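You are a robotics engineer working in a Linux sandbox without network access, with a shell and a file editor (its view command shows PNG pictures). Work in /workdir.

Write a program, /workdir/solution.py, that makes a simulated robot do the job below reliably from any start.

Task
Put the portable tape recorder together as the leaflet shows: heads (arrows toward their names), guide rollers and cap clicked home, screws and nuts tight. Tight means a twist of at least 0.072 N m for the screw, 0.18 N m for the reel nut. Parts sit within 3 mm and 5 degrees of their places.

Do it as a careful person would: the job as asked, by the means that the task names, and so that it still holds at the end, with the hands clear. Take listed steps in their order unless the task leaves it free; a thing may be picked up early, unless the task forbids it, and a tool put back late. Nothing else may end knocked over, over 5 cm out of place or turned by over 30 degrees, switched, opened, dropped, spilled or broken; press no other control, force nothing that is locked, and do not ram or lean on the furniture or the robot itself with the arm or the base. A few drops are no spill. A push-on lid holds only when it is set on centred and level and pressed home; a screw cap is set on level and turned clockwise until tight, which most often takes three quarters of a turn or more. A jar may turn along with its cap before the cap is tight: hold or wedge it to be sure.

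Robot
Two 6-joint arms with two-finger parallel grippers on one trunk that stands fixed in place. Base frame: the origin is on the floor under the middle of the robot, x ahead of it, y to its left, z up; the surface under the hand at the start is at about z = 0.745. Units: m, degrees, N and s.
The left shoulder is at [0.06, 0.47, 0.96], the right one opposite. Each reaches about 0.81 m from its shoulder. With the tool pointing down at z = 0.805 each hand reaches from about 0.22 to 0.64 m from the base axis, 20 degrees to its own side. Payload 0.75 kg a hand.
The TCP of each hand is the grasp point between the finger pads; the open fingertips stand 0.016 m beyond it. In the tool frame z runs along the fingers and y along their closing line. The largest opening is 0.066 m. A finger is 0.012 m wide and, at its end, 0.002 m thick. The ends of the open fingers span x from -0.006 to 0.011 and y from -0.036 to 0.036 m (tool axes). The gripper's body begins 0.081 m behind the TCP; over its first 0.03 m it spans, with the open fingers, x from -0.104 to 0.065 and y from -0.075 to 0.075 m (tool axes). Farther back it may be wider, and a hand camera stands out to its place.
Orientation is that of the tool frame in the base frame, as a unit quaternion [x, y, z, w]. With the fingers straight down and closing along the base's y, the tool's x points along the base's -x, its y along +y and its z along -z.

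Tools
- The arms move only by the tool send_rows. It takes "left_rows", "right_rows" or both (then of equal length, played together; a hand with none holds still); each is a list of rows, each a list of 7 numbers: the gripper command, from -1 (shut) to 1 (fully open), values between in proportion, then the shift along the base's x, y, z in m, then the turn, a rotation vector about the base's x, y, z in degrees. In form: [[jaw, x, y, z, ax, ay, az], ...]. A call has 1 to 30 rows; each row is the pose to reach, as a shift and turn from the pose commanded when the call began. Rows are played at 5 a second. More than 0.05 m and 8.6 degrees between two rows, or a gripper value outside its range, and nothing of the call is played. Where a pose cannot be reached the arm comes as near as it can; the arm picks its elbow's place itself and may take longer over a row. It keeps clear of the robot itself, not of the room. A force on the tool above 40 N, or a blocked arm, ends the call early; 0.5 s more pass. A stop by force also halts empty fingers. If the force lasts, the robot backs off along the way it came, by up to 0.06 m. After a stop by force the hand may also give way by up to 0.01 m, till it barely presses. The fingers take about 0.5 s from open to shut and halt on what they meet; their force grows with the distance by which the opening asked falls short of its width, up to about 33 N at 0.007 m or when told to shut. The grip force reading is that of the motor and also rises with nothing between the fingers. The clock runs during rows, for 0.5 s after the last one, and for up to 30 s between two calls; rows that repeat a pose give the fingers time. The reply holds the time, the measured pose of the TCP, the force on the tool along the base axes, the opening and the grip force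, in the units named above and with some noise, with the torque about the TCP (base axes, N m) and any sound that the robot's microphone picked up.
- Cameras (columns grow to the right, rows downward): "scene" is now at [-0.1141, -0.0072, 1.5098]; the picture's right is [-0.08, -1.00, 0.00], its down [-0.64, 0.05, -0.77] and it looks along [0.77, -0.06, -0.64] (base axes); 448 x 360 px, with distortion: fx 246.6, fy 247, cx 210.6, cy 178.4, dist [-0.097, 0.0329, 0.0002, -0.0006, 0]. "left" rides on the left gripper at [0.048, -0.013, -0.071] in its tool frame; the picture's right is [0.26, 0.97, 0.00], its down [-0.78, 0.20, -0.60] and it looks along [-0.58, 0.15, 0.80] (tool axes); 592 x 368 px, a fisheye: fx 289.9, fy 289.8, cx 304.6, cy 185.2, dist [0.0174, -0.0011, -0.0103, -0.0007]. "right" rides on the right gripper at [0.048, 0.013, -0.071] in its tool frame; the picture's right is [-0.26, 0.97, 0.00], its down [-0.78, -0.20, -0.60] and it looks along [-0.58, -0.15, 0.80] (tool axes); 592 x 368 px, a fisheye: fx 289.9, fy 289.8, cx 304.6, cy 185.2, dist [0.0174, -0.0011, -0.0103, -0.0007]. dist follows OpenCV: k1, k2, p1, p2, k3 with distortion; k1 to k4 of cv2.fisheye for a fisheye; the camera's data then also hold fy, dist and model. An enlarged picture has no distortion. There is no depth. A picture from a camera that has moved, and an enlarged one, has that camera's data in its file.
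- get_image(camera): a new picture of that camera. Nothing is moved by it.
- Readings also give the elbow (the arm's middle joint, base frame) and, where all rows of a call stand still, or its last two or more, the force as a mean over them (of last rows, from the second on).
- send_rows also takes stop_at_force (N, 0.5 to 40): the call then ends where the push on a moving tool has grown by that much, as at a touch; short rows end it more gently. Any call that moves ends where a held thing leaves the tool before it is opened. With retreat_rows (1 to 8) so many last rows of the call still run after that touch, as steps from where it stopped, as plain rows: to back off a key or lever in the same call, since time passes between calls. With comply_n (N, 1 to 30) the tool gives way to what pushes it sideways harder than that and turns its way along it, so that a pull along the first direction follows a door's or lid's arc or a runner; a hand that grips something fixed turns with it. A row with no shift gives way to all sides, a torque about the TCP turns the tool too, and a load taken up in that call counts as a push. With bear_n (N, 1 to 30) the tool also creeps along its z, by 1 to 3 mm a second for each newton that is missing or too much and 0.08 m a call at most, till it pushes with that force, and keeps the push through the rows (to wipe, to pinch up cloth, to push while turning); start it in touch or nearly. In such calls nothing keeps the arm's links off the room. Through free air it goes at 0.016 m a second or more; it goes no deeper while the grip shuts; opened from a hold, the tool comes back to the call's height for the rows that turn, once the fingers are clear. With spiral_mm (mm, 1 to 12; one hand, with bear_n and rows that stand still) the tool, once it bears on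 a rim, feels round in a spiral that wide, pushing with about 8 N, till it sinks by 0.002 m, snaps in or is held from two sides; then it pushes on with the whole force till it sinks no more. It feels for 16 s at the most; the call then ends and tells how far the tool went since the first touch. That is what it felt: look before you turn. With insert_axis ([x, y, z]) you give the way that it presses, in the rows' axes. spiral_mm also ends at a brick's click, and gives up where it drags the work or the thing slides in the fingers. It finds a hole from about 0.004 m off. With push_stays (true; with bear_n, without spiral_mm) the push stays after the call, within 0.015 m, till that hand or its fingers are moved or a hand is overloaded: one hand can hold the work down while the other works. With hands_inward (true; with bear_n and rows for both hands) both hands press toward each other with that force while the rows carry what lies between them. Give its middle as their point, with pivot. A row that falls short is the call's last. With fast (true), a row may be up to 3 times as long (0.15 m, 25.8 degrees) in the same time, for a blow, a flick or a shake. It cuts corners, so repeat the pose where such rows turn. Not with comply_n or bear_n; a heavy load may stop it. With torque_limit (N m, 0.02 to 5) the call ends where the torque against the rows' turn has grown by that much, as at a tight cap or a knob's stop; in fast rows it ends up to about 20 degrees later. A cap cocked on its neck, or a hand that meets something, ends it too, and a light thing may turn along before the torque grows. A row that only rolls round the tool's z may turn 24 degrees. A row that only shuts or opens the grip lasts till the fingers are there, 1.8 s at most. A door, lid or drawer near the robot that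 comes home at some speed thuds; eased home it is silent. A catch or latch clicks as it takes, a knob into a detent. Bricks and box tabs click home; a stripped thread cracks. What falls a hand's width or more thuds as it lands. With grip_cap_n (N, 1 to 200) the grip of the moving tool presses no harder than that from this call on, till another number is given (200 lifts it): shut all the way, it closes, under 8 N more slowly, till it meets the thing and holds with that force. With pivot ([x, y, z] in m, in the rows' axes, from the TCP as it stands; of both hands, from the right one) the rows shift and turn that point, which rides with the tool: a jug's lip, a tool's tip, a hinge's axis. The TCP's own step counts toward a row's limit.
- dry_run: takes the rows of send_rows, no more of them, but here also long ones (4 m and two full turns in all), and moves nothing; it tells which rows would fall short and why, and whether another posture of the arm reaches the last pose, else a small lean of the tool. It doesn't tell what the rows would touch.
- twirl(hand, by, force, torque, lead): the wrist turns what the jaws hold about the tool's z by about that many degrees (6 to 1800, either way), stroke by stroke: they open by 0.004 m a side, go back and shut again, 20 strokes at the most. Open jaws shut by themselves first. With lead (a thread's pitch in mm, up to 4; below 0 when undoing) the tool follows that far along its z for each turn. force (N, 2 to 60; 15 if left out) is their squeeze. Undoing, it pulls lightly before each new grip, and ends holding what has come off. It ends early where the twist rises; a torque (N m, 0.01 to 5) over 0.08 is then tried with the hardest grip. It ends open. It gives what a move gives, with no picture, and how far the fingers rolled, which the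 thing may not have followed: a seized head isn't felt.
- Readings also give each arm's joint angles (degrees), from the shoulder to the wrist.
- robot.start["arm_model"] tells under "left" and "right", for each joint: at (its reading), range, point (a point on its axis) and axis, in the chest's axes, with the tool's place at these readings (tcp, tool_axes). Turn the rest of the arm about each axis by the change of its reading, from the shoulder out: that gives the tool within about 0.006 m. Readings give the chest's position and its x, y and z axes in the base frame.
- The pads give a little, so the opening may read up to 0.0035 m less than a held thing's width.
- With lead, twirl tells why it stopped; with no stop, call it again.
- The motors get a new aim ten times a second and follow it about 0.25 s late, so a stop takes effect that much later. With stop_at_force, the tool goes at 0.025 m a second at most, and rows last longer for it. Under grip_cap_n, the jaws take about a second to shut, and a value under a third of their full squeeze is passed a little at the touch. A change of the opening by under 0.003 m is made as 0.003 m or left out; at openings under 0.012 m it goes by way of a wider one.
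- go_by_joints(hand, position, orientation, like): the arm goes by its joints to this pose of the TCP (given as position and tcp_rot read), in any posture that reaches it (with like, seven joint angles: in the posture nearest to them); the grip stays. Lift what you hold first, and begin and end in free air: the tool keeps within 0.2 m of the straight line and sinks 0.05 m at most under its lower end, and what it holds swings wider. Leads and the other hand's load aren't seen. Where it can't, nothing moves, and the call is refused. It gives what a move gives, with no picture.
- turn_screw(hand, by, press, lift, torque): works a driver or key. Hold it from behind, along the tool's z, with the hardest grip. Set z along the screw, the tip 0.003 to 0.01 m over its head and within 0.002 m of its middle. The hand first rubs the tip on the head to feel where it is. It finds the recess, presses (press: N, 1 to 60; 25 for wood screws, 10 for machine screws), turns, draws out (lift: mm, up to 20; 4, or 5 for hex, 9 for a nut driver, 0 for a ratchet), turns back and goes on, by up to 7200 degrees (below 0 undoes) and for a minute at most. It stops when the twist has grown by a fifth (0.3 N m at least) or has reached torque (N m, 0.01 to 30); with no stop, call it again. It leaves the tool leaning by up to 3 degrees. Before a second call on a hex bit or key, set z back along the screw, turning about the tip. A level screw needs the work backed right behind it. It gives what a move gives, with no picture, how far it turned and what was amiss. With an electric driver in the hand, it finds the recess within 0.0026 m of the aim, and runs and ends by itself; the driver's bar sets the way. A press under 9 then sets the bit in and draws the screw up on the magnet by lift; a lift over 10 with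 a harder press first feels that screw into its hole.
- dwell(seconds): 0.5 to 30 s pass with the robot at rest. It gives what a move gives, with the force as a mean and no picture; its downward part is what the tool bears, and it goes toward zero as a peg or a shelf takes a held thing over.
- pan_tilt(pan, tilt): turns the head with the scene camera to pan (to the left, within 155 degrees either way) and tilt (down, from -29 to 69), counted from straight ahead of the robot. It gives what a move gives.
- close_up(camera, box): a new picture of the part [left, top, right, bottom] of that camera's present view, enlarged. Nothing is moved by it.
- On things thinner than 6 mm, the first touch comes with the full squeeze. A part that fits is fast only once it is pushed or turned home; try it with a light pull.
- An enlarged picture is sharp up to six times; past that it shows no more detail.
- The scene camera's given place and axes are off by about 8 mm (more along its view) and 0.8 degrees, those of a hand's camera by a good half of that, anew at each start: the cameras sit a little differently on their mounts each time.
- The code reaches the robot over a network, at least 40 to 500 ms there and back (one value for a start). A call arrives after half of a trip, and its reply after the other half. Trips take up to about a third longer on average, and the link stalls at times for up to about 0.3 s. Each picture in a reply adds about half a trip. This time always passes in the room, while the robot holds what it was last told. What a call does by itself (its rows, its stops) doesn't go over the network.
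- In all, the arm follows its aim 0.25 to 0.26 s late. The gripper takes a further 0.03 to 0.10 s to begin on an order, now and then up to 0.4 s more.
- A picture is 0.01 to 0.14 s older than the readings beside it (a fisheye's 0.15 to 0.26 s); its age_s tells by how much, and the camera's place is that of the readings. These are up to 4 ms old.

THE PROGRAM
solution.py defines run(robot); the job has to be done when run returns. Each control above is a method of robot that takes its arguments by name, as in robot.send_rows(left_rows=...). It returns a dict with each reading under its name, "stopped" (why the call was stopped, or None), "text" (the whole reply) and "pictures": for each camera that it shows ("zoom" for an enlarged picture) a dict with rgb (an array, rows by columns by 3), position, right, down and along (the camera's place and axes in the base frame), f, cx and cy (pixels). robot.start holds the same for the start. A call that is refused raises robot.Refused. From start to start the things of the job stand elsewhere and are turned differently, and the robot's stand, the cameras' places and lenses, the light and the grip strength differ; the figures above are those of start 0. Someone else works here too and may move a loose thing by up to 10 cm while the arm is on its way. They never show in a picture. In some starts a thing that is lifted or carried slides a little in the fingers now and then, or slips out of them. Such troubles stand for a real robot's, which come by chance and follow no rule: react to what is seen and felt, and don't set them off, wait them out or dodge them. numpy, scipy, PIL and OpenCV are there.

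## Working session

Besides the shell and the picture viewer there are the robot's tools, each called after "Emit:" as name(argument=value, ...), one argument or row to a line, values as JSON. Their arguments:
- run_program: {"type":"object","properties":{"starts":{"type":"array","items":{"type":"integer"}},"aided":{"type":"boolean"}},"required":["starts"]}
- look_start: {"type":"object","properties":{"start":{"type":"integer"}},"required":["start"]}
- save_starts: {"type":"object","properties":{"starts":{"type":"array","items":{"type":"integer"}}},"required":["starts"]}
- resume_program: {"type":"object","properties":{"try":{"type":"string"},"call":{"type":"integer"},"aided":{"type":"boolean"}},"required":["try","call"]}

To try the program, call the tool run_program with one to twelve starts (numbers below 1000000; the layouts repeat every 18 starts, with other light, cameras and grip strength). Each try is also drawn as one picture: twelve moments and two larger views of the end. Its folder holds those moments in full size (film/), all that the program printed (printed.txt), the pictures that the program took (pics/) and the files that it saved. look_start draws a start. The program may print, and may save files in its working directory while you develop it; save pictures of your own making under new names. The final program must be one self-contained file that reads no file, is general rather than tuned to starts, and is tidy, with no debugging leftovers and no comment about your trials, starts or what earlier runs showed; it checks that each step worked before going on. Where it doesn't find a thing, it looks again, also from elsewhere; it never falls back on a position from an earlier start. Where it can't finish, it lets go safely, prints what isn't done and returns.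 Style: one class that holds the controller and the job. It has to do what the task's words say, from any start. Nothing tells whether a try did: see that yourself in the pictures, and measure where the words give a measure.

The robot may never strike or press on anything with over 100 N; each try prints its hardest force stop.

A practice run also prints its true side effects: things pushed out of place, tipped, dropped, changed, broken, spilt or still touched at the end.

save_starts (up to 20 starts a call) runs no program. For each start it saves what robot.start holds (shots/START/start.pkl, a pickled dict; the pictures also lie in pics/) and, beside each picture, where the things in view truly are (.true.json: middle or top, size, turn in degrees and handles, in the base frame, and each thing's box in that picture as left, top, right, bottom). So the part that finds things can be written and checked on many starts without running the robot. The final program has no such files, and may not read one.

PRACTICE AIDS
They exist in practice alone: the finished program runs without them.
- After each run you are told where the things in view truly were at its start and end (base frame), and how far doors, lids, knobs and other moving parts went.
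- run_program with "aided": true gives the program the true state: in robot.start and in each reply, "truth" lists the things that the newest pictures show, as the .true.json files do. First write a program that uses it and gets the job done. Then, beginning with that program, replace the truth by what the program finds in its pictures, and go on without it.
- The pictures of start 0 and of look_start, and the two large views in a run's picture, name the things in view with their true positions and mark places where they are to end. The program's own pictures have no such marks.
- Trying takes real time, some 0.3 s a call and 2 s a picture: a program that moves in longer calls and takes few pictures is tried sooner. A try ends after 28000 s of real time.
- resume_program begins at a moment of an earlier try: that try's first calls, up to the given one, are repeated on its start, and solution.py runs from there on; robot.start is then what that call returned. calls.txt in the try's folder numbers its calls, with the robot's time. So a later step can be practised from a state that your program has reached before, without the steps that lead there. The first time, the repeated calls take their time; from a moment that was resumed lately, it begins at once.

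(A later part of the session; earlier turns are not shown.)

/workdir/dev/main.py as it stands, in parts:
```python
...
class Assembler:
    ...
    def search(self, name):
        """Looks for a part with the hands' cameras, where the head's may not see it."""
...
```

```bash
cd /workdir/dev; cat src/c_vision.py
```

```text
# ---------------------------------------------------------------- fitting shapes to edges
# A view is a pinhole picture with the camera's pose, and with screens: shapes in the world that hide things from it.

def make_view(picture, pose, screens=()):
    return SimpleNamespace(rgb=picture["rgb"], f=picture["f"], centre=np.array([picture["cx"], picture["cy"]]),
                           size=np.array(picture["rgb"].shape[1::-1]), pose=pose, screens=list(screens), maps={})


def camera_pose(picture):
    u, _, v = np.linalg.svd(np.array([picture["right"], picture["down"], picture["along"]], float).T)
    return frame(u @ v, picture["position"])


def project(view, points):
    """Pixels of points in the camera's frame."""
    return points[..., :2] / np.maximum(points[..., 2:], 1e-3) * view.f + view.centre


def pixels(view, points):
    """Pixels of points in the world."""
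    return project(view, carry(inv(view.pose), points))


def ground(view, pixel, height):
    """Where the rays through pixels meet a level plane."""
    flat = (np.asarray(pixel, float) - view.centre) / view.f
    ray = np.concatenate([flat, np.ones_like(flat[..., :1])], -1) @ view.pose[:3, :3].T
    return view.pose[:3, 3] + ray * (height - view.pose[2, 3]) / np.minimum(ray[..., 2:], -1e-3)


def hidden(points, eye, shape):
    gone, rays = np.zeros(len(points), bool), points - eye
    length = np.linalg.norm(rays, axis=1)
    for body in lumps(shape):
        middle = body.points.mean(0)
        miss = (middle - eye) @ (middle - eye) - (rays @ (middle - eye) / length) ** 2
        near = np.flatnonzero(~gone & (miss < ((body.points - middle) ** 2).sum(1).max()))
        if len(near):
            rate = rays[near] @ body.planes[:, :3].T
            share = -(body.planes[:, 3] + 1.5e-4 + body.planes[:, :3] @ eye) / np.where(abs(rate) < 1e-12, 1e-12, rate)
            gone[near] = np.where(rate < 0, share, 0).max(1) < np.where(rate >= 0, share, 1).min(1).clip(max=1)
    return gone


def outline(view, shape, pose, step=5, most=500):
    """Evenly spaced points on a shape's visible edges and their directions, in the shape's frame."""
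    edges, local = np.vstack([each.edges for each in shape]), inv(view.pose) @ pose
    eye = inv(local)[:3, 3]
    first, second = (((eye - edges[:, :3]) * edges[:, i:i + 3]).sum(1) > 0 for i in (6, 9))
    edges = edges[np.where(edges[:, 12] > 0, first | second, first != second)]
    run = edges[:, 3:6] - edges[:, :3]
    cuts = np.ceil(np.linalg.norm(run, axis=1) / (4 * MM)).astype(int).clip(1)
    edge = np.repeat(np.arange(len(edges)), cuts)
    run = (run / cuts[:, None])[edge]
    start = edges[edge, :3] + run * (np.arange(len(edge)) - np.repeat(np.cumsum(cuts) - cuts, cuts))[:, None]
    ends = carry(local, start), carry(local, start + run)
    a, b = (project(view, end) for end in ends)
    shown = (np.minimum(ends[0][:, 2], ends[1][:, 2]) > 0.015) & (abs(a + b - view.size) < view.size + 40).all(1)
    length = np.linalg.norm(b - a, axis=1) * shown
    total = np.cumsum(length)
    if length.sum() < step:
        return np.zeros((0, 3)), np.zeros((0, 3))
    step = max(step, total[-1] / most)
    marks = np.arange(step / 2, total[-1], step)
    at = np.searchsorted(total, marks)
    points = start[at] + run[at] * (1 - (total[at] - marks) / length[at])[:, None]
    seen = (abs(2 * project(view, carry(local, points)) - view.size) < view.size - 8).all(1)
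    seen[seen] = ~hidden(points[seen], eye, shape)
    seen[seen] = ~hidden(carry(pose, points[seen]), view.pose[:3, 3], view.screens)
    return points[seen], unit(run[at][seen])


def tones(view):
    if "tones" not in view.maps:
        view.maps["tones"] = cv2.GaussianBlur(np.sqrt(view.rgb.astype(np.float32) + 6) * 12, (0, 0), 0.8)
    return view.maps["tones"]


def across(view, local, points, directions):
    """The pixels of edge points and the edges' normals in the picture."""
    spots = project(view, carry(local, points))
    along = unit(project(view, carry(local, points + 1e-4 * directions)) - spots)
    return spots, np.c_[-along[:, 1], along[:, 0]]


def slopes(view, local, points, normals):
    """How far (px) each point moves along its normal for a step of the shape."""
    seen = carry(local, points)
    gain = np.c_[normals, -(normals * seen[:, :2]).sum(1) / seen[:, 2]] * (view.f / seen[:, 2:]) @ local[:3, :3]
    return np.c_[gain, np.cross(points, gain)]


def probe(view, spots, normals, reach):
    """The strongest edges along each normal: their offsets (px) and strengths (0 to 1)."""
    steps, along, profiles = np.arange(-reach - 2, reach + 3, dtype=np.float32), normals[:, ::-1] * (1, -1), []
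    for aside in (-2, 0, 2):
        grid = ((spots + aside * along)[:, None] + steps[:, None] * normals[:, None]).astype(np.float32)
        profiles.append(cv2.remap(tones(view), grid, None, cv2.INTER_LINEAR, borderMode=cv2.BORDER_REPLICATE))
    mean = sum(profiles) / 3
    rise = np.sqrt(((mean[:, 2:] - mean[:, :-2]) ** 2).mean(2)) / 2
    skew = np.sqrt(((profiles[2] - profiles[0])[:, 2:-2] ** 2).mean(2)) / 4
    before, here, after = rise[:, :-2], rise[:, 1:-1], rise[:, 2:]
    offsets = steps[2:-2] + (0.5 * (before - after) / np.minimum(before - 2 * here + after, -1e-6)).clip(-1, 1)
    strength = np.maximum(here - 1.5 * skew - 0.4, 0) * ((here > before) & (here >= after))
    best = np.argsort(-strength, 1)[:, :6]
    return np.take_along_axis(offsets, best, 1), np.take_along_axis(strength / (strength + 2), best, 1)


def rivals(spots, normals):
    """For each edge point, the nearest point of a parallel edge on either side: its index, its offset (px) along the
    normal, and whether its own normal runs the same way (1) or not (-1)."""
    along, alike = normals[:, ::-1] * (1, -1), normals @ normals.T
    ahead, aside = (axis @ spots.T - (axis * spots).sum(1)[:, None] for axis in (normals, along))
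    abreast = (abs(aside) < 2.1) & (abs(alike) > 0.9) & ~np.eye(len(spots), dtype=bool)
    gaps = np.stack([np.where(abreast & (side * ahead > 0), ahead, side * 1e3) for side in (-1, 1)])
    index = abs(gaps).argmin(2)
    return index, np.take_along_axis(gaps, index[..., None], 2)[..., 0], np.sign(alike[np.arange(len(spots)), index])


def refine(view, shape, pose, prior, trust, reaches):
    """Pulls a shape's edges onto the picture's, each of which counts only for the nearest of them. The score is the share
    that the picture bears out; either edge of a bevel will do for both."""
    for reach in reaches:
        points, directions = outline(view, shape, pose, 4)
        if len(points) < 8:
            return SimpleNamespace(pose=pose, score=0.0, information=np.zeros((6, 6)), points=0)
        local = inv(view.pose) @ pose
        spots, normals = across(view, local, points, directions)
        offsets, strength = probe(view, spots, normals, reach)
        gain, step, home = slopes(view, local, points, normals), np.zeros(6), apart(pose, prior)
        rows, (rival, gap, sense) = np.arange(len(points)), rivals(spots, normals)

        def claims():
            moves = gain @ step
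            miss = offsets - moves[:, None]
            return miss, strength * (abs(miss) <= abs(offsets - (gap + sense * moves[rival])[..., None])).all(0)

        for blur in np.geomspace(reach * 0.6, max(reach * 0.15, 0.8), 7):
            miss, own = claims()
            likely = own * np.exp(-0.5 * (miss / blur) ** 2)
            best = likely.argmax(1)
            weight = likely[rows, best] / (likely[rows, best] + 0.15) / max(blur, 1.5) ** 2 / 2
            information = gain.T @ (gain * weight[:, None])
            step = step + np.linalg.solve(information + trust, gain.T @ (weight * miss[rows, best]) + trust @ (home - step))
        pose = nudged(pose, step)
    miss, own = claims()
    support = (np.minimum(own / 0.4, 1) * np.exp(-0.5 * (miss / 1.3) ** 2)).max(1)
    bevel = (np.linalg.norm(np.cross(points[rival] - points, directions), axis=2) < 1.5 * MM) & (abs(gap) < 9)
    score = np.maximum(support, (support[rival] * bevel).max(0)).mean()
    return SimpleNamespace(pose=pose, score=score, information=information, points=len(points))


def edge_distances(view):
    """For eight directions, each half-size pixel's distance (px) from the nearest edge of that direction."""
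    if "distances" not in view.maps:
        small = cv2.resize(tones(view), None, fx=0.5, fy=0.5, interpolation=cv2.INTER_AREA)
        gx, gy = cv2.Sobel(small, cv2.CV_32F, 1, 0), cv2.Sobel(small, cv2.CV_32F, 0, 1)
        channel = (gx * gx + gy * gy).argmax(2)[..., None]
        gx, gy = (np.take_along_axis(g, channel, 2)[..., 0] for g in (gx, gy))
        edges = cv2.Canny((gx * 4).astype(np.int16), (gy * 4).astype(np.int16), 45, 90, L2gradient=True) > 0
        sector = np.arctan2(gy, gx) * 8 / np.pi
        view.maps["distances"] = 2 * np.stack([
            cv2.distanceTransform(np.uint8(~edges | (abs(wrapped(sector - k, 8)) > 0.9)), cv2.DIST_L2, 3).clip(max=999)
            for k in range(8)])
    return view.maps["distances"]


def seek(view, shape, pose, covariance, keep):
    """A few likely poses around a guess, by a random search that matches the directions of edges."""
    points, directions = outline(view, shape, pose, 4, 160)
    if len(points) < 8:
        return []
    local, distances, chance = inv(view.pose) @ pose, edge_distances(view), np.random.default_rng(0)
    spots, normals = across(view, local, points, directions)
    sector = np.round(np.arctan2(normals[:, 1], normals[:, 0]) * 8 / np.pi).astype(int) % 8
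    root = np.linalg.cholesky(covariance + 1e-14 * np.eye(6))
    gain = np.vstack([slopes(view, local, points, np.tile(axis, (len(points), 1))) @ root for axis in np.eye(2)])
    sway, modes = np.linalg.eigh(gain.T @ gain / len(points))
    root, sway = root @ modes, np.sqrt(np.maximum(sway, 1e-9))

    def misfit(draws, cap):
        steps = draws @ root.T
        axes = local[:3, :3] @ Rotation.from_rotvec(steps[:, 3:]).as_matrix()
        moved = points.astype(np.float32) @ axes.transpose(0, 2, 1).astype(np.float32)
        cell = ((project(view, moved + carry(local, steps[:, None, :3])) + 0.5) / 2).astype(np.int32)
        inside = cell.clip(0, (distances.shape[2] - 1, distances.shape[1] - 1))
        miss = np.minimum(distances[sector, inside[..., 1], inside[..., 0]] / cap, 1)
        return np.where((cell == inside).all(2), miss, 0.8).mean(1) + 0.004 * (draws ** 2).sum(1)

    cap = np.clip(sway.max() / 2, 3, max(0.3 * np.sqrt(spots.var(0).sum()), 4))
    draws = chance.standard_normal((1000 * keep, 6)) * np.where(sway > 0.7 * cap, 1.3, 0.4)
    for count in (24, 10, keep):
        best = []
        for draw in draws[np.argsort(misfit(draws, cap))[:400]]:
            if len(best) < count and all(np.linalg.norm((draw - other) * sway) > 0.7 * cap for other in best):
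                best.append(draw)
        jog = chance.standard_normal((60 * len(best), 6)) * np.minimum(0.3 * cap / sway, 0.7)
        jog[::60] = 0
        draws, cap = np.repeat(best, 60, 0) + jog, max(0.6 * cap, 3)
    return [nudged(pose, root @ draw) for draw in best]


def fit(view, shape, guess, covariance, keep=4):
    """The pose of a shape near a guess whose uncertainty is given in the shape's own frame."""
    trust = np.linalg.inv(covariance + 1e-12 * np.eye(6))
    starts = [guess] + (seek(view, shape, guess, covariance, keep) if keep else [])
    trials = [refine(view, shape, start, guess, trust, (9, 4)) for start in starts]
    steps = [apart(guess, trial.pose) for trial in trials]
    best = np.argmax([trial.score - 0.004 * step @ trust @ step for trial, step in zip(trials, steps)])
    return refine(view, shape, trials[best].pose, guess, trust, (4, 3))


# ---------------------------------------------------------------- finding things by their colours

def sigmoid(x):
    return 0.5 + 0.5 * np.tanh(x / 2)


def opened(mask, size):
    """A mask without its parts that are narrower than so many pixels."""
    return cv2.morphologyEx(np.uint8(mask), cv2.MORPH_OPEN, np.ones((size, size), np.uint8)) > 0


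def tints(view):
    """Each pixel's lightness, redness and blueness, on a log scale."""
    logs = np.log(cv2.GaussianBlur(view.rgb.astype(np.float32), (0, 0), 1) + 6)
    return np.dstack([logs.mean(2), logs[..., 0] - logs[..., 1], logs[..., 2] - logs[..., 1]])


def mat_tint(view):
    """The tint of the green mat, which all other colours are measured against; None if too little of it shows."""
    tint = tints(view)[::4, ::4].reshape(-1, 3)
    green = (tint[:, 1] < -0.02) & (tint[:, 2] < 0.08) & (tint[:, 1] + tint[:, 2] < -0.15) & (tint[:, 0] > 3.7)
    return np.median(tint[green], 0) if green.mean() > 0.1 else None


def silhouette(view, shape, margin=0):
    """The pixels that a shape in the world covers."""
    mask = np.zeros(view.size[::-1], np.uint8)
    for body in lumps(shape):
        points = carry(inv(view.pose), body.points)
        if points[:, 2].max() > 0.01:
            points[:, 2] = points[:, 2].clip(0.01)
            cv2.fillConvexPoly(mask, cv2.convexHull(np.int32(project(view, points))), 1)
    return cv2.dilate(mask, np.ones((2 * margin + 1,) * 2, np.uint8)) > 0


def deep_shadows(tint):
    """The drift of the mat's tint in shadows that are wide and deep. They join the lit mat without a sharp edge."""
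    small = cv2.resize(tint, None, fx=1 / 4, fy=1 / 4, interpolation=cv2.INTER_AREA)
    light, red, blue = np.moveaxis(small, 2, 0)
    steps, cast = cv2.morphologyEx(cv2.medianBlur(small, 3), cv2.MORPH_GRADIENT, np.ones((3, 3), np.uint8)), np.hypot(red, blue)
    smooth = opened((steps < (0.45, 0.2, 0.25)).all(2) & (red + blue < 0.1) & (cast < 0.07 + 0.5 * np.maximum(-light, 0)), 3)
    labels = cv2.connectedComponents(np.uint8(smooth), connectivity=4)[1]
    mat = smooth & (np.bincount(labels.ravel(), (cast < 0.07).ravel()) > 0.4 * np.bincount(labels.ravel()))[labels]
    deep = np.uint8(opened(mat & (cast > 0.12) & (light < -0.5), 5))
    around = cv2.GaussianBlur(np.float32(cv2.dilate(deep, np.ones((21, 21), np.uint8))), (0, 0), 2)[..., None]
    field = cv2.GaussianBlur(np.dstack([small * mat[..., None], mat]).astype(np.float32), (0, 0), 3)
    return cv2.resize(around * field[..., :3] / (field[..., 3:] + 1e-3), tint.shape[1::-1])


def add_paints(view, mat, deck=None):
    """Gives the view a map (0 to 200) of how well each pixel agrees with each paint, and a mask of what is not bare
    ground. The ground is the mat and, where a mask of it is given, the deck."""
    tint = tints(view) - mat.astype(np.float32)
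    near = np.float32((np.hypot(tint[..., 1], tint[..., 2]) < 0.07) & (abs(tint[..., 0]) < 0.6))[..., None]
    small = cv2.GaussianBlur(cv2.resize(np.dstack([tint * near, near]), None, fx=1 / 8, fy=1 / 8, interpolation=cv2.INTER_AREA), (0, 0), 6)
    tint -= cv2.resize(small[..., :3] / (small[..., 3:] + 0.03), tuple(view.size))
    tint -= deep_shadows(tint)
    light, red, blue = np.moveaxis(tint, 2, 0)
    green = np.exp(-(np.hypot(red, blue) / 0.08) ** 2)
    bare = np.minimum(green, sigmoid((0.35 - light) / 0.08) * sigmoid((light + 1.1) / 0.1))
    if deck is not None and deck.any():
        away = (tint[deck] - np.median(tint[deck], 0)) / (0.2, 0.06, 0.06)
        bare[deck] = green[deck] = np.exp(-(away ** 2).sum(1))
    rough = sigmoid((cv2.GaussianBlur(abs(light - cv2.GaussianBlur(light, (0, 0), 2)), (0, 0), 1.5) - 0.05) / 0.01)
    grey = np.exp(-(np.hypot(red - 0.15, blue - 0.17) / 0.22) ** 4) * (1 - bare)
    dim, bright = sigmoid((-0.3 - light) / 0.12), sigmoid((light - 0.3) / 0.1)
    yellow = sigmoid((red - blue - 0.3) / 0.06) * sigmoid((-blue - 0.4 * red + 0.05) / 0.06)
    mirror = np.maximum(0.15 + 0.5 * (1 - bare), 0.7 * rough)
    glare = sigmoid((view.rgb[..., 1].astype(np.float32) - 225) / 8)
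    paints = {
        "ground": green, "gap": np.maximum(green, 0.5), "white": grey * (0.5 - 0.3 * dim + 0.5 * bright), "deck": grey * (1 - dim),
        "dark": np.maximum(grey * (0.45 + 0.55 * dim) * (1 - 0.7 * bright), 0.6 * dim * green),
        "steel": np.maximum(grey, mirror), "silver": np.maximum(grey * (1 - 0.5 * dim), mirror + 0.15 * green),
        "gold": np.maximum.reduce([yellow, 0.5 * grey * bright, 0.9 * glare]), "red": sigmoid((red - 0.45) / 0.07) * (1 - yellow),
        "blue": sigmoid((blue - red - 0.45) / 0.08), "slate": np.exp(-(np.hypot(red - 0.09, blue - 0.19) / 0.11) ** 4)}
    view.paints = {name: np.uint8(200 * paint) for name, paint in paints.items()}
    view.stuff = cv2.GaussianBlur(bare * (1 - 0.8 * rough), (0, 0), 1.2) < 0.45
    view.lit_mat, view.light, view.white = (green > 0.5) & (light > -0.6), np.float16(light), grey * bright > 0.5


def blank(view, mask):
    """Takes pixels that are accounted for out of the search."""
    view.stuff = cv2.morphologyEx(np.uint8(view.stuff & ~mask), cv2.MORPH_OPEN, cv2.getStructuringElement(cv2.MORPH_ELLIPSE, (5, 5))) > 0
    for name, paint in view.paints.items():
        paint[mask] = 140 if name == "ground" else 70


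def stencils(view, shape, pose, corner, zoom, size):
    """The masks of a shape's paints in a patch of the picture, and of the bare ground around it."""
    local, names, labels = inv(view.pose) @ pose, ["ground"], np.zeros((size, size), np.uint8)
    eye = inv(local)[:3, 3]
    bodies = sorted(lumps(shape), key=lambda body: -np.linalg.norm(body.points.mean(0) - eye))
    patches = [each for each in shape if each.facing is not None and each.facing @ (eye - each.points[0]) > 0]
    on_top = [body for body in bodies if patches and body.points[:, 2].min() >= patches[0].points[0, 2] - 1e-6]
    for each in bodies + patches + on_top:
        if each.paint:
            names += [each.paint] * (each.paint not in names)
            spots = np.int32((project(view, carry(local, each.points)) - corner) * zoom * 16)
            cv2.fillPoly(labels, [cv2.convexHull(spots) if each.facing is None else spots], names.index(each.paint), shift=4)
    masks = {name: labels == i for i, name in enumerate(names)}
    masks["ground"] &= cv2.dilate(labels, cv2.getStructuringElement(cv2.MORPH_ELLIPSE, (7, 7))) > 0
    weights = {name: mask.sum() ** 0.7 for name, mask in masks.items() if mask.any()}
    total = sum(weights.values())
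    return {name: np.float32(masks[name] * (weight / total / masks[name].sum())) for name, weight in weights.items()}


def match(view, thing, poses, reach):
    """Slides each of some poses with one middle over the level within reach (m): the best colour score and pose of each."""
    middle = carry(poses[0], thing.middle)
    depth = carry(inv(view.pose), middle)[2]
    zoom = min(18 * depth / (view.f * thing.radius) * max(1, thing.radius / 0.04) ** 0.5, 1)
    half = int(1.35 * thing.radius * view.f / depth * zoom) + 5
    slide = int(np.ceil(reach * view.f / depth * zoom))
    corner, side = pixels(view, middle) - half / zoom, 2 * (half + slide) + 1
    warp = np.c_[zoom * np.eye(2), slide - zoom * corner]
    spectra, found, size = {}, [], (fft.next_fast_len(side, True),) * 2
    for pose in poses:
        total = np.zeros((size[0], size[1] // 2 + 1), np.complex64)
        for name, stencil in stencils(view, thing.shape, pose, corner, zoom, 2 * half + 1).items():
            if name not in spectra:
                spectra[name] = fft.rfft2(np.float32(cv2.warpAffine(view.paints[name], warp, (side, side), borderValue=60)) / 200 + 1e-4, size)
            total += spectra[name] * fft.rfft2(stencil, size).conj()
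        _, best, _, at = cv2.minMaxLoc(fft.irfft2(total, size)[:2 * slide + 1, :2 * slide + 1].copy())
        there = ground(view, pixels(view, middle) + (np.array(at) - slide) / zoom, middle[2])
        found.append((best, frame(origin=there - middle) @ pose))
    return found


def find(view, thing, rests, place, reach, doubt, keep=0, expected=None):
    """The best account of a thing in one of some rests within reach of a place; doubt is in mm and degrees."""
    found, results = [], []
    for index, rest in enumerate(rests):
        round_view = thing.period < 90 and abs(rest[2, 2]) > 0.9
        yaws = [0] if round_view else np.arange(0, 360 if thing.period < 90 else thing.period, 15 if thing.radius < 0.07 else 6)
        odd = 0.05 * (index >= thing.usual if expected is None else expected[2, :3] @ rest[2, :3] < 0.97) * (thing.period > 90)
        odd += 0.05 * any(rest is perch for perch in thing.perches)
        found += [(score - odd, odd, pose) for score, pose in match(view, thing, frame(origin=place) @ turn("z", yaws) @ rest, reach)]
    found.sort(key=lambda each: -each[0])
    for score, odd, pose in found:
        if results and (score < max(found[0][0] - 0.15, 0.45) or len(results) > 13):
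            break
        if all(np.linalg.norm(apart(pose, other.pose)[3:]) > 0.2 for other in results):
            middle = frame(origin=carry(pose, thing.middle))
            result = fit(view, thing.shape, pose, seen_from(inv(pose) @ middle, spread(*doubt)), keep)
            result.colour = match(view, thing, [result.pose], 0)[0][0] - odd
            results.append(result)
    points = max(np.mean([result.points for result in results]), 1)
    return max(results, key=lambda result: result.colour + 0.8 * (result.score - 0.5) * (result.points / points if thing.radius > 0.05 else 1))


def candidates(view, thing, height, count):
    """Places on a level where a thing's main paint shows: so many that stand out, and each lone blob of a fit size."""
    main = max(lumps(thing.shape), key=lambda body: bool(body.paint) * np.ptp(body.points, axis=0).sum()).paint
    paint = np.float32(view.paints["deck" if thing is RECORDER else main] * view.stuff) / 200
    size = thing.scale * MM * view.f / np.linalg.norm(ground(view, view.size / 2, height) - view.pose[:3, 3])
    zoom = min(6 / size, 1)
    inside, around = (cv2.resize(each, None, fx=zoom, fy=zoom, interpolation=cv2.INTER_AREA) for each in (paint, np.float32(view.stuff)))
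    contrast = cv2.GaussianBlur(inside, (0, 0), 0.6 * size * zoom) - 0.8 * cv2.GaussianBlur(around, (0, 0), 1.5 * size * zoom)
    _, blobs, stats, middles = cv2.connectedComponentsWithStats(np.uint8(view.stuff))
    areas, painted = stats[:, cv2.CC_STAT_AREA], np.bincount(blobs.ravel(), paint.ravel())
    spots = list(middles[(areas > 0.5 * size ** 2) & (areas < 9 * size ** 2) & (painted > 0.2 * areas)])
    for _ in range(count):
        _, peak, _, at = cv2.minMaxLoc(contrast)
        cv2.circle(contrast, at, int(1.5 * size * zoom), 0, -1)
        if peak > 0.03 and all(np.linalg.norm(spot - np.array(at) / zoom) > 0.6 * size for spot in spots):
            spots.append((np.array(at) + 0.5) / zoom)
    return [np.r_[ground(view, spot, height + thing.rests[0][2, 3] + 5 * MM)[:2], height] for spot in spots]


def stitch(tiles, f=1200):
    """One picture from enlargements that a resting camera took."""
    corners = np.array([(np.array([(0, 0), tile["rgb"].shape[1::-1]]) - (tile["cx"], tile["cy"])) * f / tile["f"] for tile in tiles])
    low, size = corners[:, 0].min(0), np.ptp(corners, axis=(0, 1)).astype(int)
    total = np.zeros((size[1], size[0], 4), np.float32)
    for tile, corner in zip(tiles, corners[:, 0]):
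        weight = np.minimum.outer(*(np.minimum(np.arange(n), np.arange(n)[::-1]) for n in tile["rgb"].shape[:2]))
        weight = weight.clip(0.01, 20)[..., None]
        layer = np.dstack([tile["rgb"] * weight, weight]).astype(np.float32)
        total += cv2.warpAffine(layer, np.c_[np.eye(2) * f / tile["f"], corner - low], tuple(size))
    return dict(tiles[0], rgb=np.uint8(total[..., :3] / total[..., 3:].clip(1e-6)), f=f, cx=-low[0], cy=-low[1])


def table_mask(view):
    """The pixels of the table top, with what lies on it. Things may cut off small patches of its mat from the rest."""
    bare = np.uint8(opened(view.lit_mat, 9))
    _, labels, stats, middles = cv2.connectedComponentsWithStats(bare)
    shares = stats[1:, cv2.CC_STAT_AREA] / stats[1:, cv2.CC_STAT_AREA].max()
    corner = ground(view, cv2.findNonZero(np.uint8(np.isin(labels, 1 + np.flatnonzero(shares > 0.1))))[::20, 0], TABLE).min(0)
    within = (ground(view, middles[1:], TABLE) > corner)[:, :2].all(1)
    large = cv2.findNonZero(np.uint8(np.isin(labels, 1 + np.flatnonzero(within & (shares > 0.004)))))[:, 0]
    spots = np.int32(np.vstack([large, pixels(view, corner + (6 * MM, 0, 0))]))
    hull = cv2.fillConvexPoly(np.zeros_like(bare), cv2.convexHull(spots), 1)
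    return cv2.erode(hull, np.ones((7, 7), np.uint8)) > 0


def overhead(view, mask):
    """A mask of pixels on the table's level as a mask of the cells of a relief."""
    square = np.float32([(200, 500), (600, 500), (600, 1000), (200, 1000)])
    spots = pixels(view, np.c_[square * MM + MAP_CORNER, np.full(4, TABLE)])
    return cv2.warpPerspective(np.uint8(mask), cv2.getPerspectiveTransform(np.float32(spots), square[:, ::-1].copy()), MAP_SIZE[::-1]) > 0


def floor_of(view, table):
    """The relief of what is left in a view when all known things are blanked, and the mask of its bare cells."""
    floor = np.full(MAP_SIZE, TABLE, np.float32)
    for mask, least, height in ((view.light > -0.25, 7, 0.02), (view.white, 35, 0.2)):
        floor[opened(overhead(view, view.stuff & mask), least)] = TABLE + height
    mat = overhead(view, table)
    beside = cv2.distanceTransform(np.uint8(~mat), cv2.DIST_L2, 3) * (np.arange(MAP_SIZE[1]) < mat.any(0).argmax() + 20)
    for distance, height in SIDE_TABLE:
        floor[beside > distance] = height
    trunk = floor[:int((TRUNK_FRONT - MAP_CORNER[0]) / MM)]
    np.maximum(trunk, TRUNK_TOP, out=trunk)
    return floor, mat & (floor < TABLE + MM)


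def closed_side(view, pose):
    """How strongly a view tells that the cover lies as its pose says (above 0) or the other way round (below 0).
    Its closed side darkens downward; its open side is darker, and darkest at the top."""
    eye = carry(inv(pose), view.pose[:3, 3])
    side = np.c_[np.linspace(-55, 55, 40), np.full(40, 16.5 * np.sign(eye[1]))]
    points = carry(pose, np.vstack([level(side, z) for z in (27, 22, 10, 5)]))
    spots = pixels(view, points)
    shown = (~hidden(points, view.pose[:3, 3], view.screens) & (abs(2 * spots - view.size) < view.size).all(1)).reshape(4, -1).all(0)
    if shown.sum() < 12 or abs(eye[1]) - 16.5 * MM < 0.15 * eye[2]:
        return 0
    light = cv2.remap(np.float32(view.light), np.float32(spots).reshape(4, -1, 2), None, cv2.INTER_LINEAR)
    upper, lower = np.median(light[:2, shown]), np.median(light[2:, shown])
    return np.sign(eye[1]) * (upper - lower + 0.15 * upper + 0.15)


def wrong_shade(view, name, pose):
    """How surely (0 to 1) a head is too light to be the black one, or too dark to be the silver one."""
    sense = {"erase head": 1, "record head": -1}.get(name)
    body = silhouette(view, placed(THINGS[name].shape[:1], pose))
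    return sigmoid(sense * (np.percentile(np.float32(view.light[body]), 25) + 0.68) / 0.12) if sense and body.any() else 0


def find_recorder(view):
    places = candidates(view, RECORDER, TABLE, 3)
    found = [find(view, RECORDER, RECORDER.rests, place, 0.12, (8, 2), 4) for place in places]
    return max(found, key=lambda result: result.colour + result.score, default=None)


def find_things(view, wanted, height, refuted=()):
    """The likeliest poses for a list of kinds' names. Large things and clear cases are settled first, and blanked."""
    things, missing, taken, tried = THINGS, list(wanted), [], {}
    large = sorted((name for name in things if things[name].radius > 0.025), key=lambda name: -things[name].radius)
    small = sorted(set(things) - set(large), key=lambda name: (things[name].period, name))
    rounds = [([name], 1.25) for name in large] + [(large, 0.95)] + [([name], 1.27) for name in small] + [(small, 1.1), (small, 0.85)]
    for names, least in rounds:
        options, thorough = [], least < 1
        _, blobs, stats, _ = cv2.connectedComponentsWithStats(np.uint8(view.stuff))
        for name in (name for name in names if name in missing):
            thing = things[name]
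            for place in candidates(view, thing, height, missing.count(name) + 3 * thorough):
                key = (name, thorough, *(place / 0.003).round())
                if key not in tried:
                    rests = thing.rests + thing.perches if thorough else thing.rests[:thing.usual]
                    tried[key] = find(view, thing, rests, place, 0.8 * thing.radius, ((2, 2, 1), (0.4, 0.4, 6)))
                result = tried[key]
                mask = silhouette(view, placed(lumps(thing.shape), result.pose), 3)
                labels, counts = np.unique(blobs[mask & view.stuff], return_counts=True)
                share = counts.sum() / max(stats[labels, cv2.CC_STAT_AREA].sum(), 1)
                doubted = sum(other == name and np.linalg.norm(spot - result.pose[:3, 3]) < thing.radius for other, spot in refuted)
                result.merit = result.colour + 0.4 * result.score + 0.3 * share - 0.15 * doubted
                result.merit -= 0.3 * wrong_shade(view, name, result.pose)
                options += [(name, result, mask)] * int(result.merit > least)
        for name, result, mask in sorted(options, key=lambda option: -option[1].merit):
            if name in missing and view.stuff[mask].mean() > 0.3:
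                missing.remove(name)
                taken.append((name, result))
                view.stuff &= ~silhouette(view, placed(lumps(things[name].shape), result.pose), 11 if name in large else 5)
                blank(view, mask)
    return taken
```

View /workdir/dev/m.png

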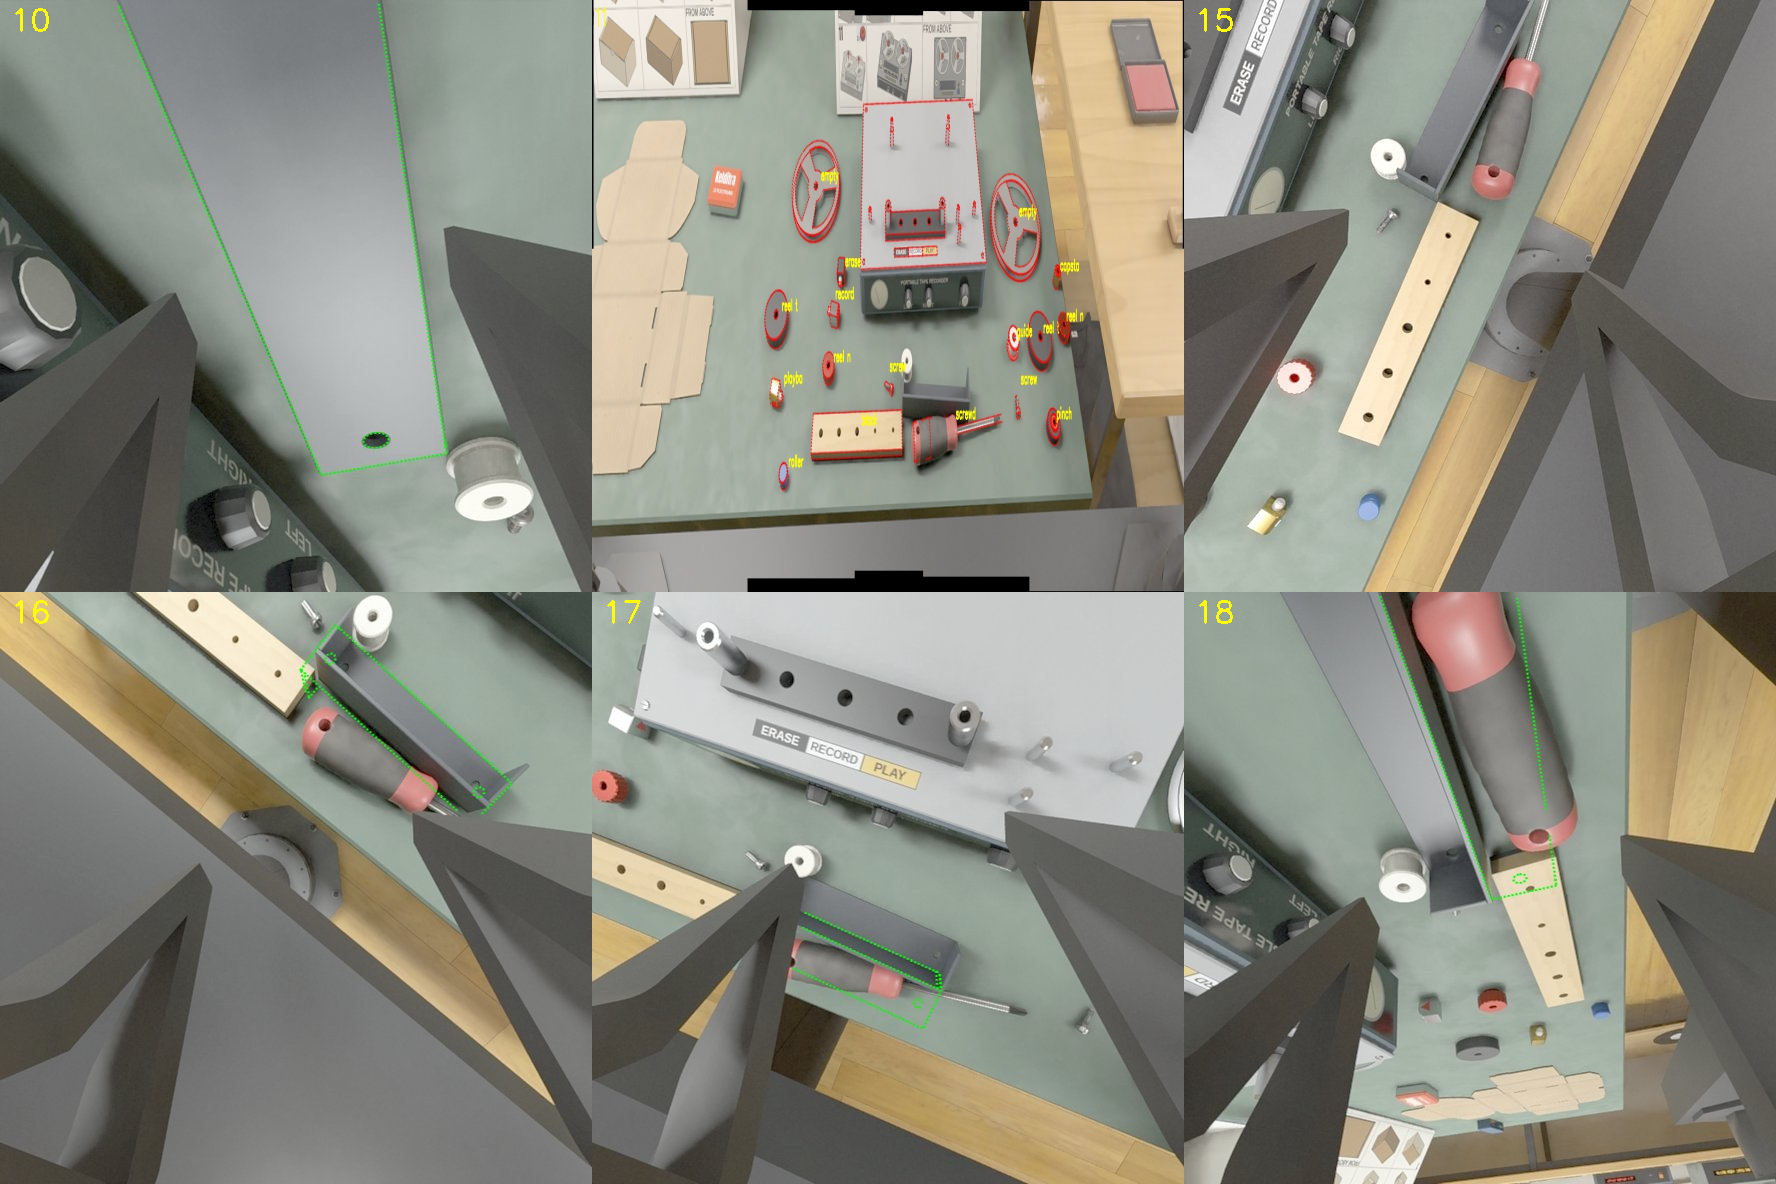

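```bash
cd /workdir/dev; cat t_wind.py; python3 t_wind.py 029 screw | cut -c1-330; python3 t_wind.py 028 screw | cut -c1-330; grep -h -E "grip 0 -> " ../runs/029*/log.txt ../runs/030*/log.txt | awk '$5>3{print int($6)}' | sort -n | uniq -c
```

```text
import glob,re,sys,numpy as np
for f in sorted(glob.glob('/workdir/runs/%s*/log.txt'%sys.argv[1])):
    L=[l.rstrip() for l in open(f) if '##' not in l]+['0 ===== x 0 end'];W=[];seen=set()
    for l in L:
        if '=====' in l:
            if W and tag not in seen and sys.argv[2] in tag:
                w=np.array(W);print(f.split('/')[-2][9:],tag[-2:],st,'n%d %ds free %.2f..%.2f m%.2f |'%(len(W),float(l.split()[0])-t0,w[:6,0].min(),w[:max(len(w)-10,4),0].max(),np.median(w[:max(len(w)-10,4),0])),*['%d%s/%.1f'%(a*100,'L' if g<5 else '',h) for a,g,h in W[-11:]]);seen.add(tag)
            W=[];tag=' '.join(l.split()[2:-1]);t0=float(l.split()[0])
        if 'STROKE' in l: p=l.split();st=p[2][0]+p[3]+'t'+p[-1][:2]
        m=re.search(r'wind (\S+) .* gap (\S+) h (\S+)',l)
        if m: W.append([float(x) for x in m.groups()])
144  4 r-90t34 n32 305s free 0.05..0.12 m0.09 | 9/0.0 15/0.0 13/0.0 0L/-0.3 21/-0.3 9/-0.3 -5L/-0.3 0L/-0.2 -4L/-0.2 -4L/-0.2 20/-0.2
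144  5 r-240t0. n11 183s free 0.06..0.13 m0.09 | 8/3.2 9/2.6 9/2.1 13/1.6 9/0.3 6/0.0 8/0.0 10/0.0 18/-0.5 14/-0.5 22/-0.5
145  4 l-130t25 n19 216s free 0.06..0.10 m0.08 | 9/0.9 8/0.6 8/0.3 12/0.0 9/-0.1 5/-0.1 13/-0.1 8/-0.1 16/-1.3 16/-1.3 17/-1.3
145  5 r-120t34 n23 230s free 0.05..0.14 m0.11 | 12/0.3 6/0.0 8/0.0 8/0.0 12/-0.6 18/-0.6 16/-0.6 6/-0.6 19/-1.1 18/-1.1 20/-1.1
147  4 l-110t35 n24 249s free 0.05..0.10 m0.09 | 8/0.1 9/0.0 10/0.0 7/-0.8 5/-0.8 8/-0.8 15L/-0.8 9/-1.6 13/-1.6 10/-1.6 11/-1.6
147  5 r-240t0. n10 181s free 0.06..0.12 m0.11 | 10/2.7 12/2.1 11/1.6 5/1.1 15/0.1 9/0.0 11/0.0 10/0.0 13/-0.6 15/-0.6
149  4 l-240t5. n12 185s free 0.08..0.13 m0.10 | 10/2.7 8/2.2 12/1.6 12/1.8 10/1.2 12/0.7 10/0.1 10/-0.6 17/-0.6 23/-0.6 18/-0.6
149  5 l-100t30 n27 252s free 0.05..0.10 m0.08 | 5/0.0 11/0.0 4/0.0 8/0.0 13/-0.8 14/-0.8 13/-0.8 10/-0.8 10/-1.0 17/-1.0 11/-1.0
150  4 l-100t39 n26 265s free 0.04..0.12 m0.09 | 4/0.0 10/-0.1 7/-0.1 12/-0.1 8/-0.1 11/-0.7 16/-0.7 11/-0.7 18/-0.7 16/-1.3 14/-1.3
150  5 r-100t30 n32 328s free 0.06..0.15 m0.08 | 15/-0.2 14/-0.2 15/-0.2 12/-0.7 3L/-0.7 -7L/-0.7 0L/-0.7 12/-0.8 -2L/-0.8 18/-0.8 -5L/-0.8
153  4 l-100t34 n27 264s free 0.05..0.11 m0.08 | 10/0.0 7/0.0 4/0.0 5/0.0 12/-0.6 7/-0.6 12/-0.6 7/-0.6 14/-1.5 17/-1.5 17/-1.5
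153  5 r-130t25 n22 237s free 0.04..0.11 m0.08 | 8/0.5 4/0.0 8/0.0 8/0.0 7/0.0 14/-0.5 11/-0.5 12/-0.5 7/-0.5 6/-0.7 9/-0.7
156  4 l-110t35 n22 214s free 0.07..0.13 m0.08 | 7/1.0 9/0.4 7/0.1 8/0.0 10/0.0 9/-0.4 6/-0.4 12/-0.4 19/-0.4 19/-1.1 19/-1.1
159  4 l-240t5. n11 167s free 0.05..0.09 m0.07 | 4/3.4 6/2.9 8/2.3 6/1.8 9/0.9 9/0.4 7/0.0 6/0.0 16/-0.5 17/-0.5 17/-0.5
159  5 l-110t30 n22 212s free 0.04..0.14 m0.06 | 6/0.3 9/0.3 7/0.0 9/0.0 6/0.0 6/-0.7 5/-0.7 3/-0.7 16/-0.7 17/-1.4 0L/-1.4
109  5 r-120t34 n30 -258s free 0.06..0.17 m0.10 | -5L/0.0 2L/-0.6 0L/-0.6 4L/-0.6 13/-0.6 2L/-0.6 -4L/-0.6 0L/-0.6 -2L/-0.6 -3L/-0.5 -3L/-0.5
117  5 r-130t24 n23 -226s free 0.02..0.11 m0.08 | 5/0.2 8/0.0 6/0.0 10/0.0 11/-0.4 2/-0.4 6/-0.4 7/-0.4 3/-0.8 6/-0.8 15/-0.8
      2 27
      4 28
     15 31
    125 32
    155 33
      1 34
```

```bash
cd /workdir/dev; cat > t_grip.py <<'E'
import glob,re,sys
for f in sorted(glob.glob('/workdir/runs/02[789]*/log.txt')+glob.glob('/workdir/runs/030*/log.txt')):
    L=[l.rstrip() for l in open(f) if '##' not in l];cur=None
    for l in L:
        if 'TAKE' in l:
            p=l.split();cur=dict(t=p[3][0]+p[5]+' tilts '+p[-4]+'/'+p[-3]+' rise '+p[9]) if 'TAKE '+sys.argv[1] in l else None
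        elif cur:
            if 'settle' in l: cur['s']=re.search(r'miss (\[.*\])',l)[1]+' Fz '+l.split()[-1]
            m=re.search(r'held .*grip at (\[.*?\])',l)
            if m: print(f.split('/')[-2][9:].ljust(4),cur['t'].ljust(28),cur['s'].ljust(30),m[1]);cur=None
E
python3 t_grip.py screw; python3 - <<'E'
import glob,re,numpy as np
for b in('029','030'):
  for f in sorted(glob.glob('/workdir/runs/%s*/log.txt'%b)):
    t=[];st=''
    for l in list(open(f))+['0 STROKE x x']:
        if 'STROKE' in l:
            if len(t)>8: print(b,st,round(np.median(np.diff(t)),1),round(np.mean(np.diff(t)),1),end=' | ')
            t=[];st=l.split()[3]
        if ' wind ' in l: t.append(float(l.split()[0]))
  print()
E
```

```text
91   l40 tilts 41/40 rise 0.0     [0.6 0.1 1. ] Fz -1.2          [-0.9 -0.1 15.4]
96   r-60 tilts 21/60 rise 0.0    [0.3 0.5 0.6] Fz 2.9           [ 2.8 -0.2 14.4]
99   r-60 tilts 21/60 rise 0.0    [-0.5  0.3  0.1] Fz 3.4        [ 2.3  0.  14.2]
109  l40 tilts 41/40 rise 0.0     [ 1.4 -0.7 -0.3] Fz 0.7        [ 0.  -0.5 14. ]
117  l55 tilts 26/55 rise 0.0     [-0.5  0.4 -0.7] Fz 2.4        [ 2.5 -0.4 14.5]
144  l40 tilts 41/40 rise 0.0     [ 0.3  0.3 -0.2] Fz 1.8        [ 0.8 -0.  14.7]
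144  r75 tilts 6/6 rise 0.0       [ 0.1 -0.5 -0.9] Fz 1.8        [ 1.9 -0.1 13.5]
144  r40 tilts 41/40 rise 0.0     [ 0.3 -0.1 -1. ] Fz 1.5        [ 0.7  0.  13. ]
145  l40 tilts 41/40 rise 0.0     [ 0.1 -0.  -0.5] Fz 0.7        [ 0.7 -0.3 14.9]
145  l-90 tilts 9/9 rise 0.0      [ 0.2 -0.5  0.6] Fz -2.5       [ 2.3 -0.7 16.5]
145  l40 tilts 41/40 rise 0.0     [-0.2 -0.1 -0.4] Fz 1.9        [ 0.6  0.2 13.8]
147  l-40 tilts 41/40 rise 0.0    [ 0.1  0.4 -0.8] Fz 2.5        [ 4.5 -0.2 13.4]
147  r-55 tilts 26/55 rise 0.0    [0.5 0.3 0.7] Fz -2.8          [ 3.5  0.1 15.7]
148  r50 tilts 31/50 rise 0.0     [-0.1  0.3  0.1] Fz 1.3        [ 1.3 -0.1 16.1]
148  l50 tilts 31/50 rise 0.0     [ 0.4 -0.2  0.2] Fz 0.7        [-0.2 -0.2 14.5]
149  l-60 tilts 21/60 rise 0.0    [-0.6  0.1 -0.4] Fz 3.4        [ 2.1 -0.1 13.8]
149  r75 tilts 6/6 rise 0.0       [ 0.2  0.2 -0.2] Fz 2.2        [ 2.8 -0.5 15.4]
149  r40 tilts 41/40 rise 0.0     [-0.1  0.2 -0.3] Fz 2.4        [ 0.5  0.2 14.6]
150  r50 tilts 31/50 rise 0.0     [-0.   0.1 -0.2] Fz 2.0        [ 0.5  0.5 15.2]
150  r-60 tilts 21/60 rise 0.0    [-0.2 -0.5  1.2] Fz 2.1        [ 3.3  0.1 14.5]
153  l40 tilts 41/40 rise 0.0     [-0.2  0.   0.2] Fz 3.1        [ 0.  -0.2 14.7]
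153  r-55 tilts 26/55 rise 0.0    [-0.5 -0.1 -0.3] Fz 8.4        [ 3.  -0.1 14.2]
156  l100 tilts 19/19 rise 0.0    [-0.3  0.4 -0.9] Fz 4.0        [ 2.6  0.2 13.7]
156  r40 tilts 41/40 rise 0.0     [-0.5 -0.2 -0.7] Fz 2.0        [ 0.9  0.3 14.4]
156  l-80 tilts 1/1 rise 0.0      [-2.3 -0.3 -0.8] Fz 0.4        [-0.6 -0.2 13.3]
156  r-40 tilts 41/40 rise 0.0    [-0.4  0.1 -1. ] Fz 2.5        [ 3.4  0.1 14.6]
159  l-60 tilts 21/60 rise 0.0    [ 0.4 -0.3 -0.7] Fz -2.8       [ 2.2 -0.1 13.6]
159  r70 tilts 11/11 rise 0.0     [-0.4  0.2 -0.6] Fz -2.7       [ 1.9 -0.2 13.9]
159  r40 tilts 41/40 rise 0.0     [ 0.1  0.6 -0.1] Fz 2.4        [-0.1 -0.  14.2]
160  r-60 tilts 21/60 rise 0.0    [-0.1 -0.3 -0.8] Fz 1.6        [ 2.4  0.1 14.3]
160  r-50 tilts 31/50 rise 0.0    [-0.4 -0.  -0.5] Fz 1.5        [ 3.6  0.1 14.5]
164  l-95 tilts 14/14 rise 0.0    [-0.   0.1  0.2] Fz 0.8        [ 0.5 -0.5 19. ]
164  l40 tilts 41/40 rise 0.0     [ 1.3 -0.   0.6] Fz 4.5        [ 0.3  0.3 13.9]
164  r-85 tilts 4/4 rise 0.0      [-0.4  0.1 -1.1] Fz 1.9        [ 1.3 -0.1 12.4]
164  r40 tilts 41/40 rise 0.0     [-0.1 -0.1 -0.7] Fz 1.6        [-0.1 -0.1 13.2]
166  r45 tilts 36/45 rise 0.0     [ 0.2 -0.   1.1] Fz 1.4        [-0.1  0.2 15.4]
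166  l50 tilts 31/50 rise 0.0     [ 0.3  0.5 -0.1] Fz 1.2        [ 1.8 -0.1 14.3]
169  l-60 tilts 21/60 rise 0.0    [ 0.2 -0.1 -0.2] Fz 2.2        [ 3.   0.2 13.7]
169  r50 tilts 31/50 rise 0.0     [0.1 0.6 0.3] Fz 1.7           [ 0.8  0.  15.5]
170  l40 tilts 41/40 rise 0.0     [ 0.3  0.1 -0. ] Fz 2.5        [-0.2 -0.  13.7]
170  r40 tilts 41/40 rise 0.0     [0.5 0.1 0.3] Fz 2.4           [ 0.1  0.3 14.4]
172  l40 tilts 41/40 rise 0.0     [-0.1 -0.2 -0.5] Fz 2.1        [ 1.8  0.3 13.8]
172  l-90 tilts 9/9 rise 0.0      [0.3 0.2 0. ] Fz 0.6           [ 3.2 -0.  13.9]
172  l40 tilts 41/40 rise 0.0     [ 0.4 -0.4 -0.6] Fz 2.9        [ 0.3  0.1 13.4]
173  l45 tilts 36/45 rise 0.0     [ 0.  -0.4  0.9] Fz 9.2        [ 0.5  0.1 14.5]
173  l-40 tilts 41/40 rise 0.0    [-0.3 -0.4  0.3] Fz 3.7        [ 5.7  0.5 13.9]
173  r-50 tilts 31/50 rise 0.0    [-0.3  0.5 -0.7] Fz 1.6        [ 4.4  0.3 14.6]
174  l-50 tilts 31/50 rise 0.0    [-0.1  0.5 -0.6] Fz 2.0        [ 4.9 -0.1 14.2]
174  l-75 tilts 6/6 rise 0.0      [-1.2  0.8 -0.5] Fz -1.3       [ 2.1 -0.3 14. ]
174  r-40 tilts 41/40 rise 0.0    [ 0.4 -0.  -0. ] Fz 2.4        [ 4.8 -0.  14.5]
176  l-40 tilts 41/40 rise 0.0    [-0.   0.5 -0.9] Fz -2.2       [ 4.5 -0.3 13.7]
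029 -90 9.0 8.9 | 029 -240 15.0 15.1 | 029 -60 8.0 7.7 | 029 -60 8.0 7.9 | 029 -60 8.0 7.7 | 029 -60 8.0 7.9 | 029 -60 8.0 7.9 | 029 -130 10.0 10.2 | 029 -120 9.0 8.9 | 029 -80 9.0 9.0 | 029 -70 8.0 7.6 | 029 -110 9.0 9.2 | 029 -240 17.0 16.2 | 029 -60 8.0 8.2 | 029 -60 8.0 8.2 | 029 -90 9.0 9.2 | 029 -240 14.0 14.1 | 029 -100 8.0 8.5 | 029 -110 8.5 8.9 | 029 -80 9.0 9.0 | 029 -100 9.0 9.0 | 029 -100 10.0 9.7 | 029 -50 8.0 7.6 | 029 -70 7.0 8.1 | 029 -100 9.0 8.8 | 029 -130 10.0 9.9 | 029 -70 8.0 8.2 | 029 -80 9.0 9.0 | 029 -110 8.0 8.0 | 029 -240 13.5 13.6 | 029 -110 9.0 8.6 | 029 -120 10.0 9.5 | 029 -70 8.0 7.8 | 
030 -60 8.0 7.6 | 030 -120 12.0 12.0 | 030 -110 10.0 9.9 | 030 -240 20.0 18.3 | 030 -110 10.5 10.5 | 030 -240 19.0 17.7 | 030 -110 9.0 9.2 | 030 -110 9.0 9.1 | 030 -90 8.0 8.0 | 030 -140 13.0 12.9 | 030 -100 9.0 8.8 | 
```

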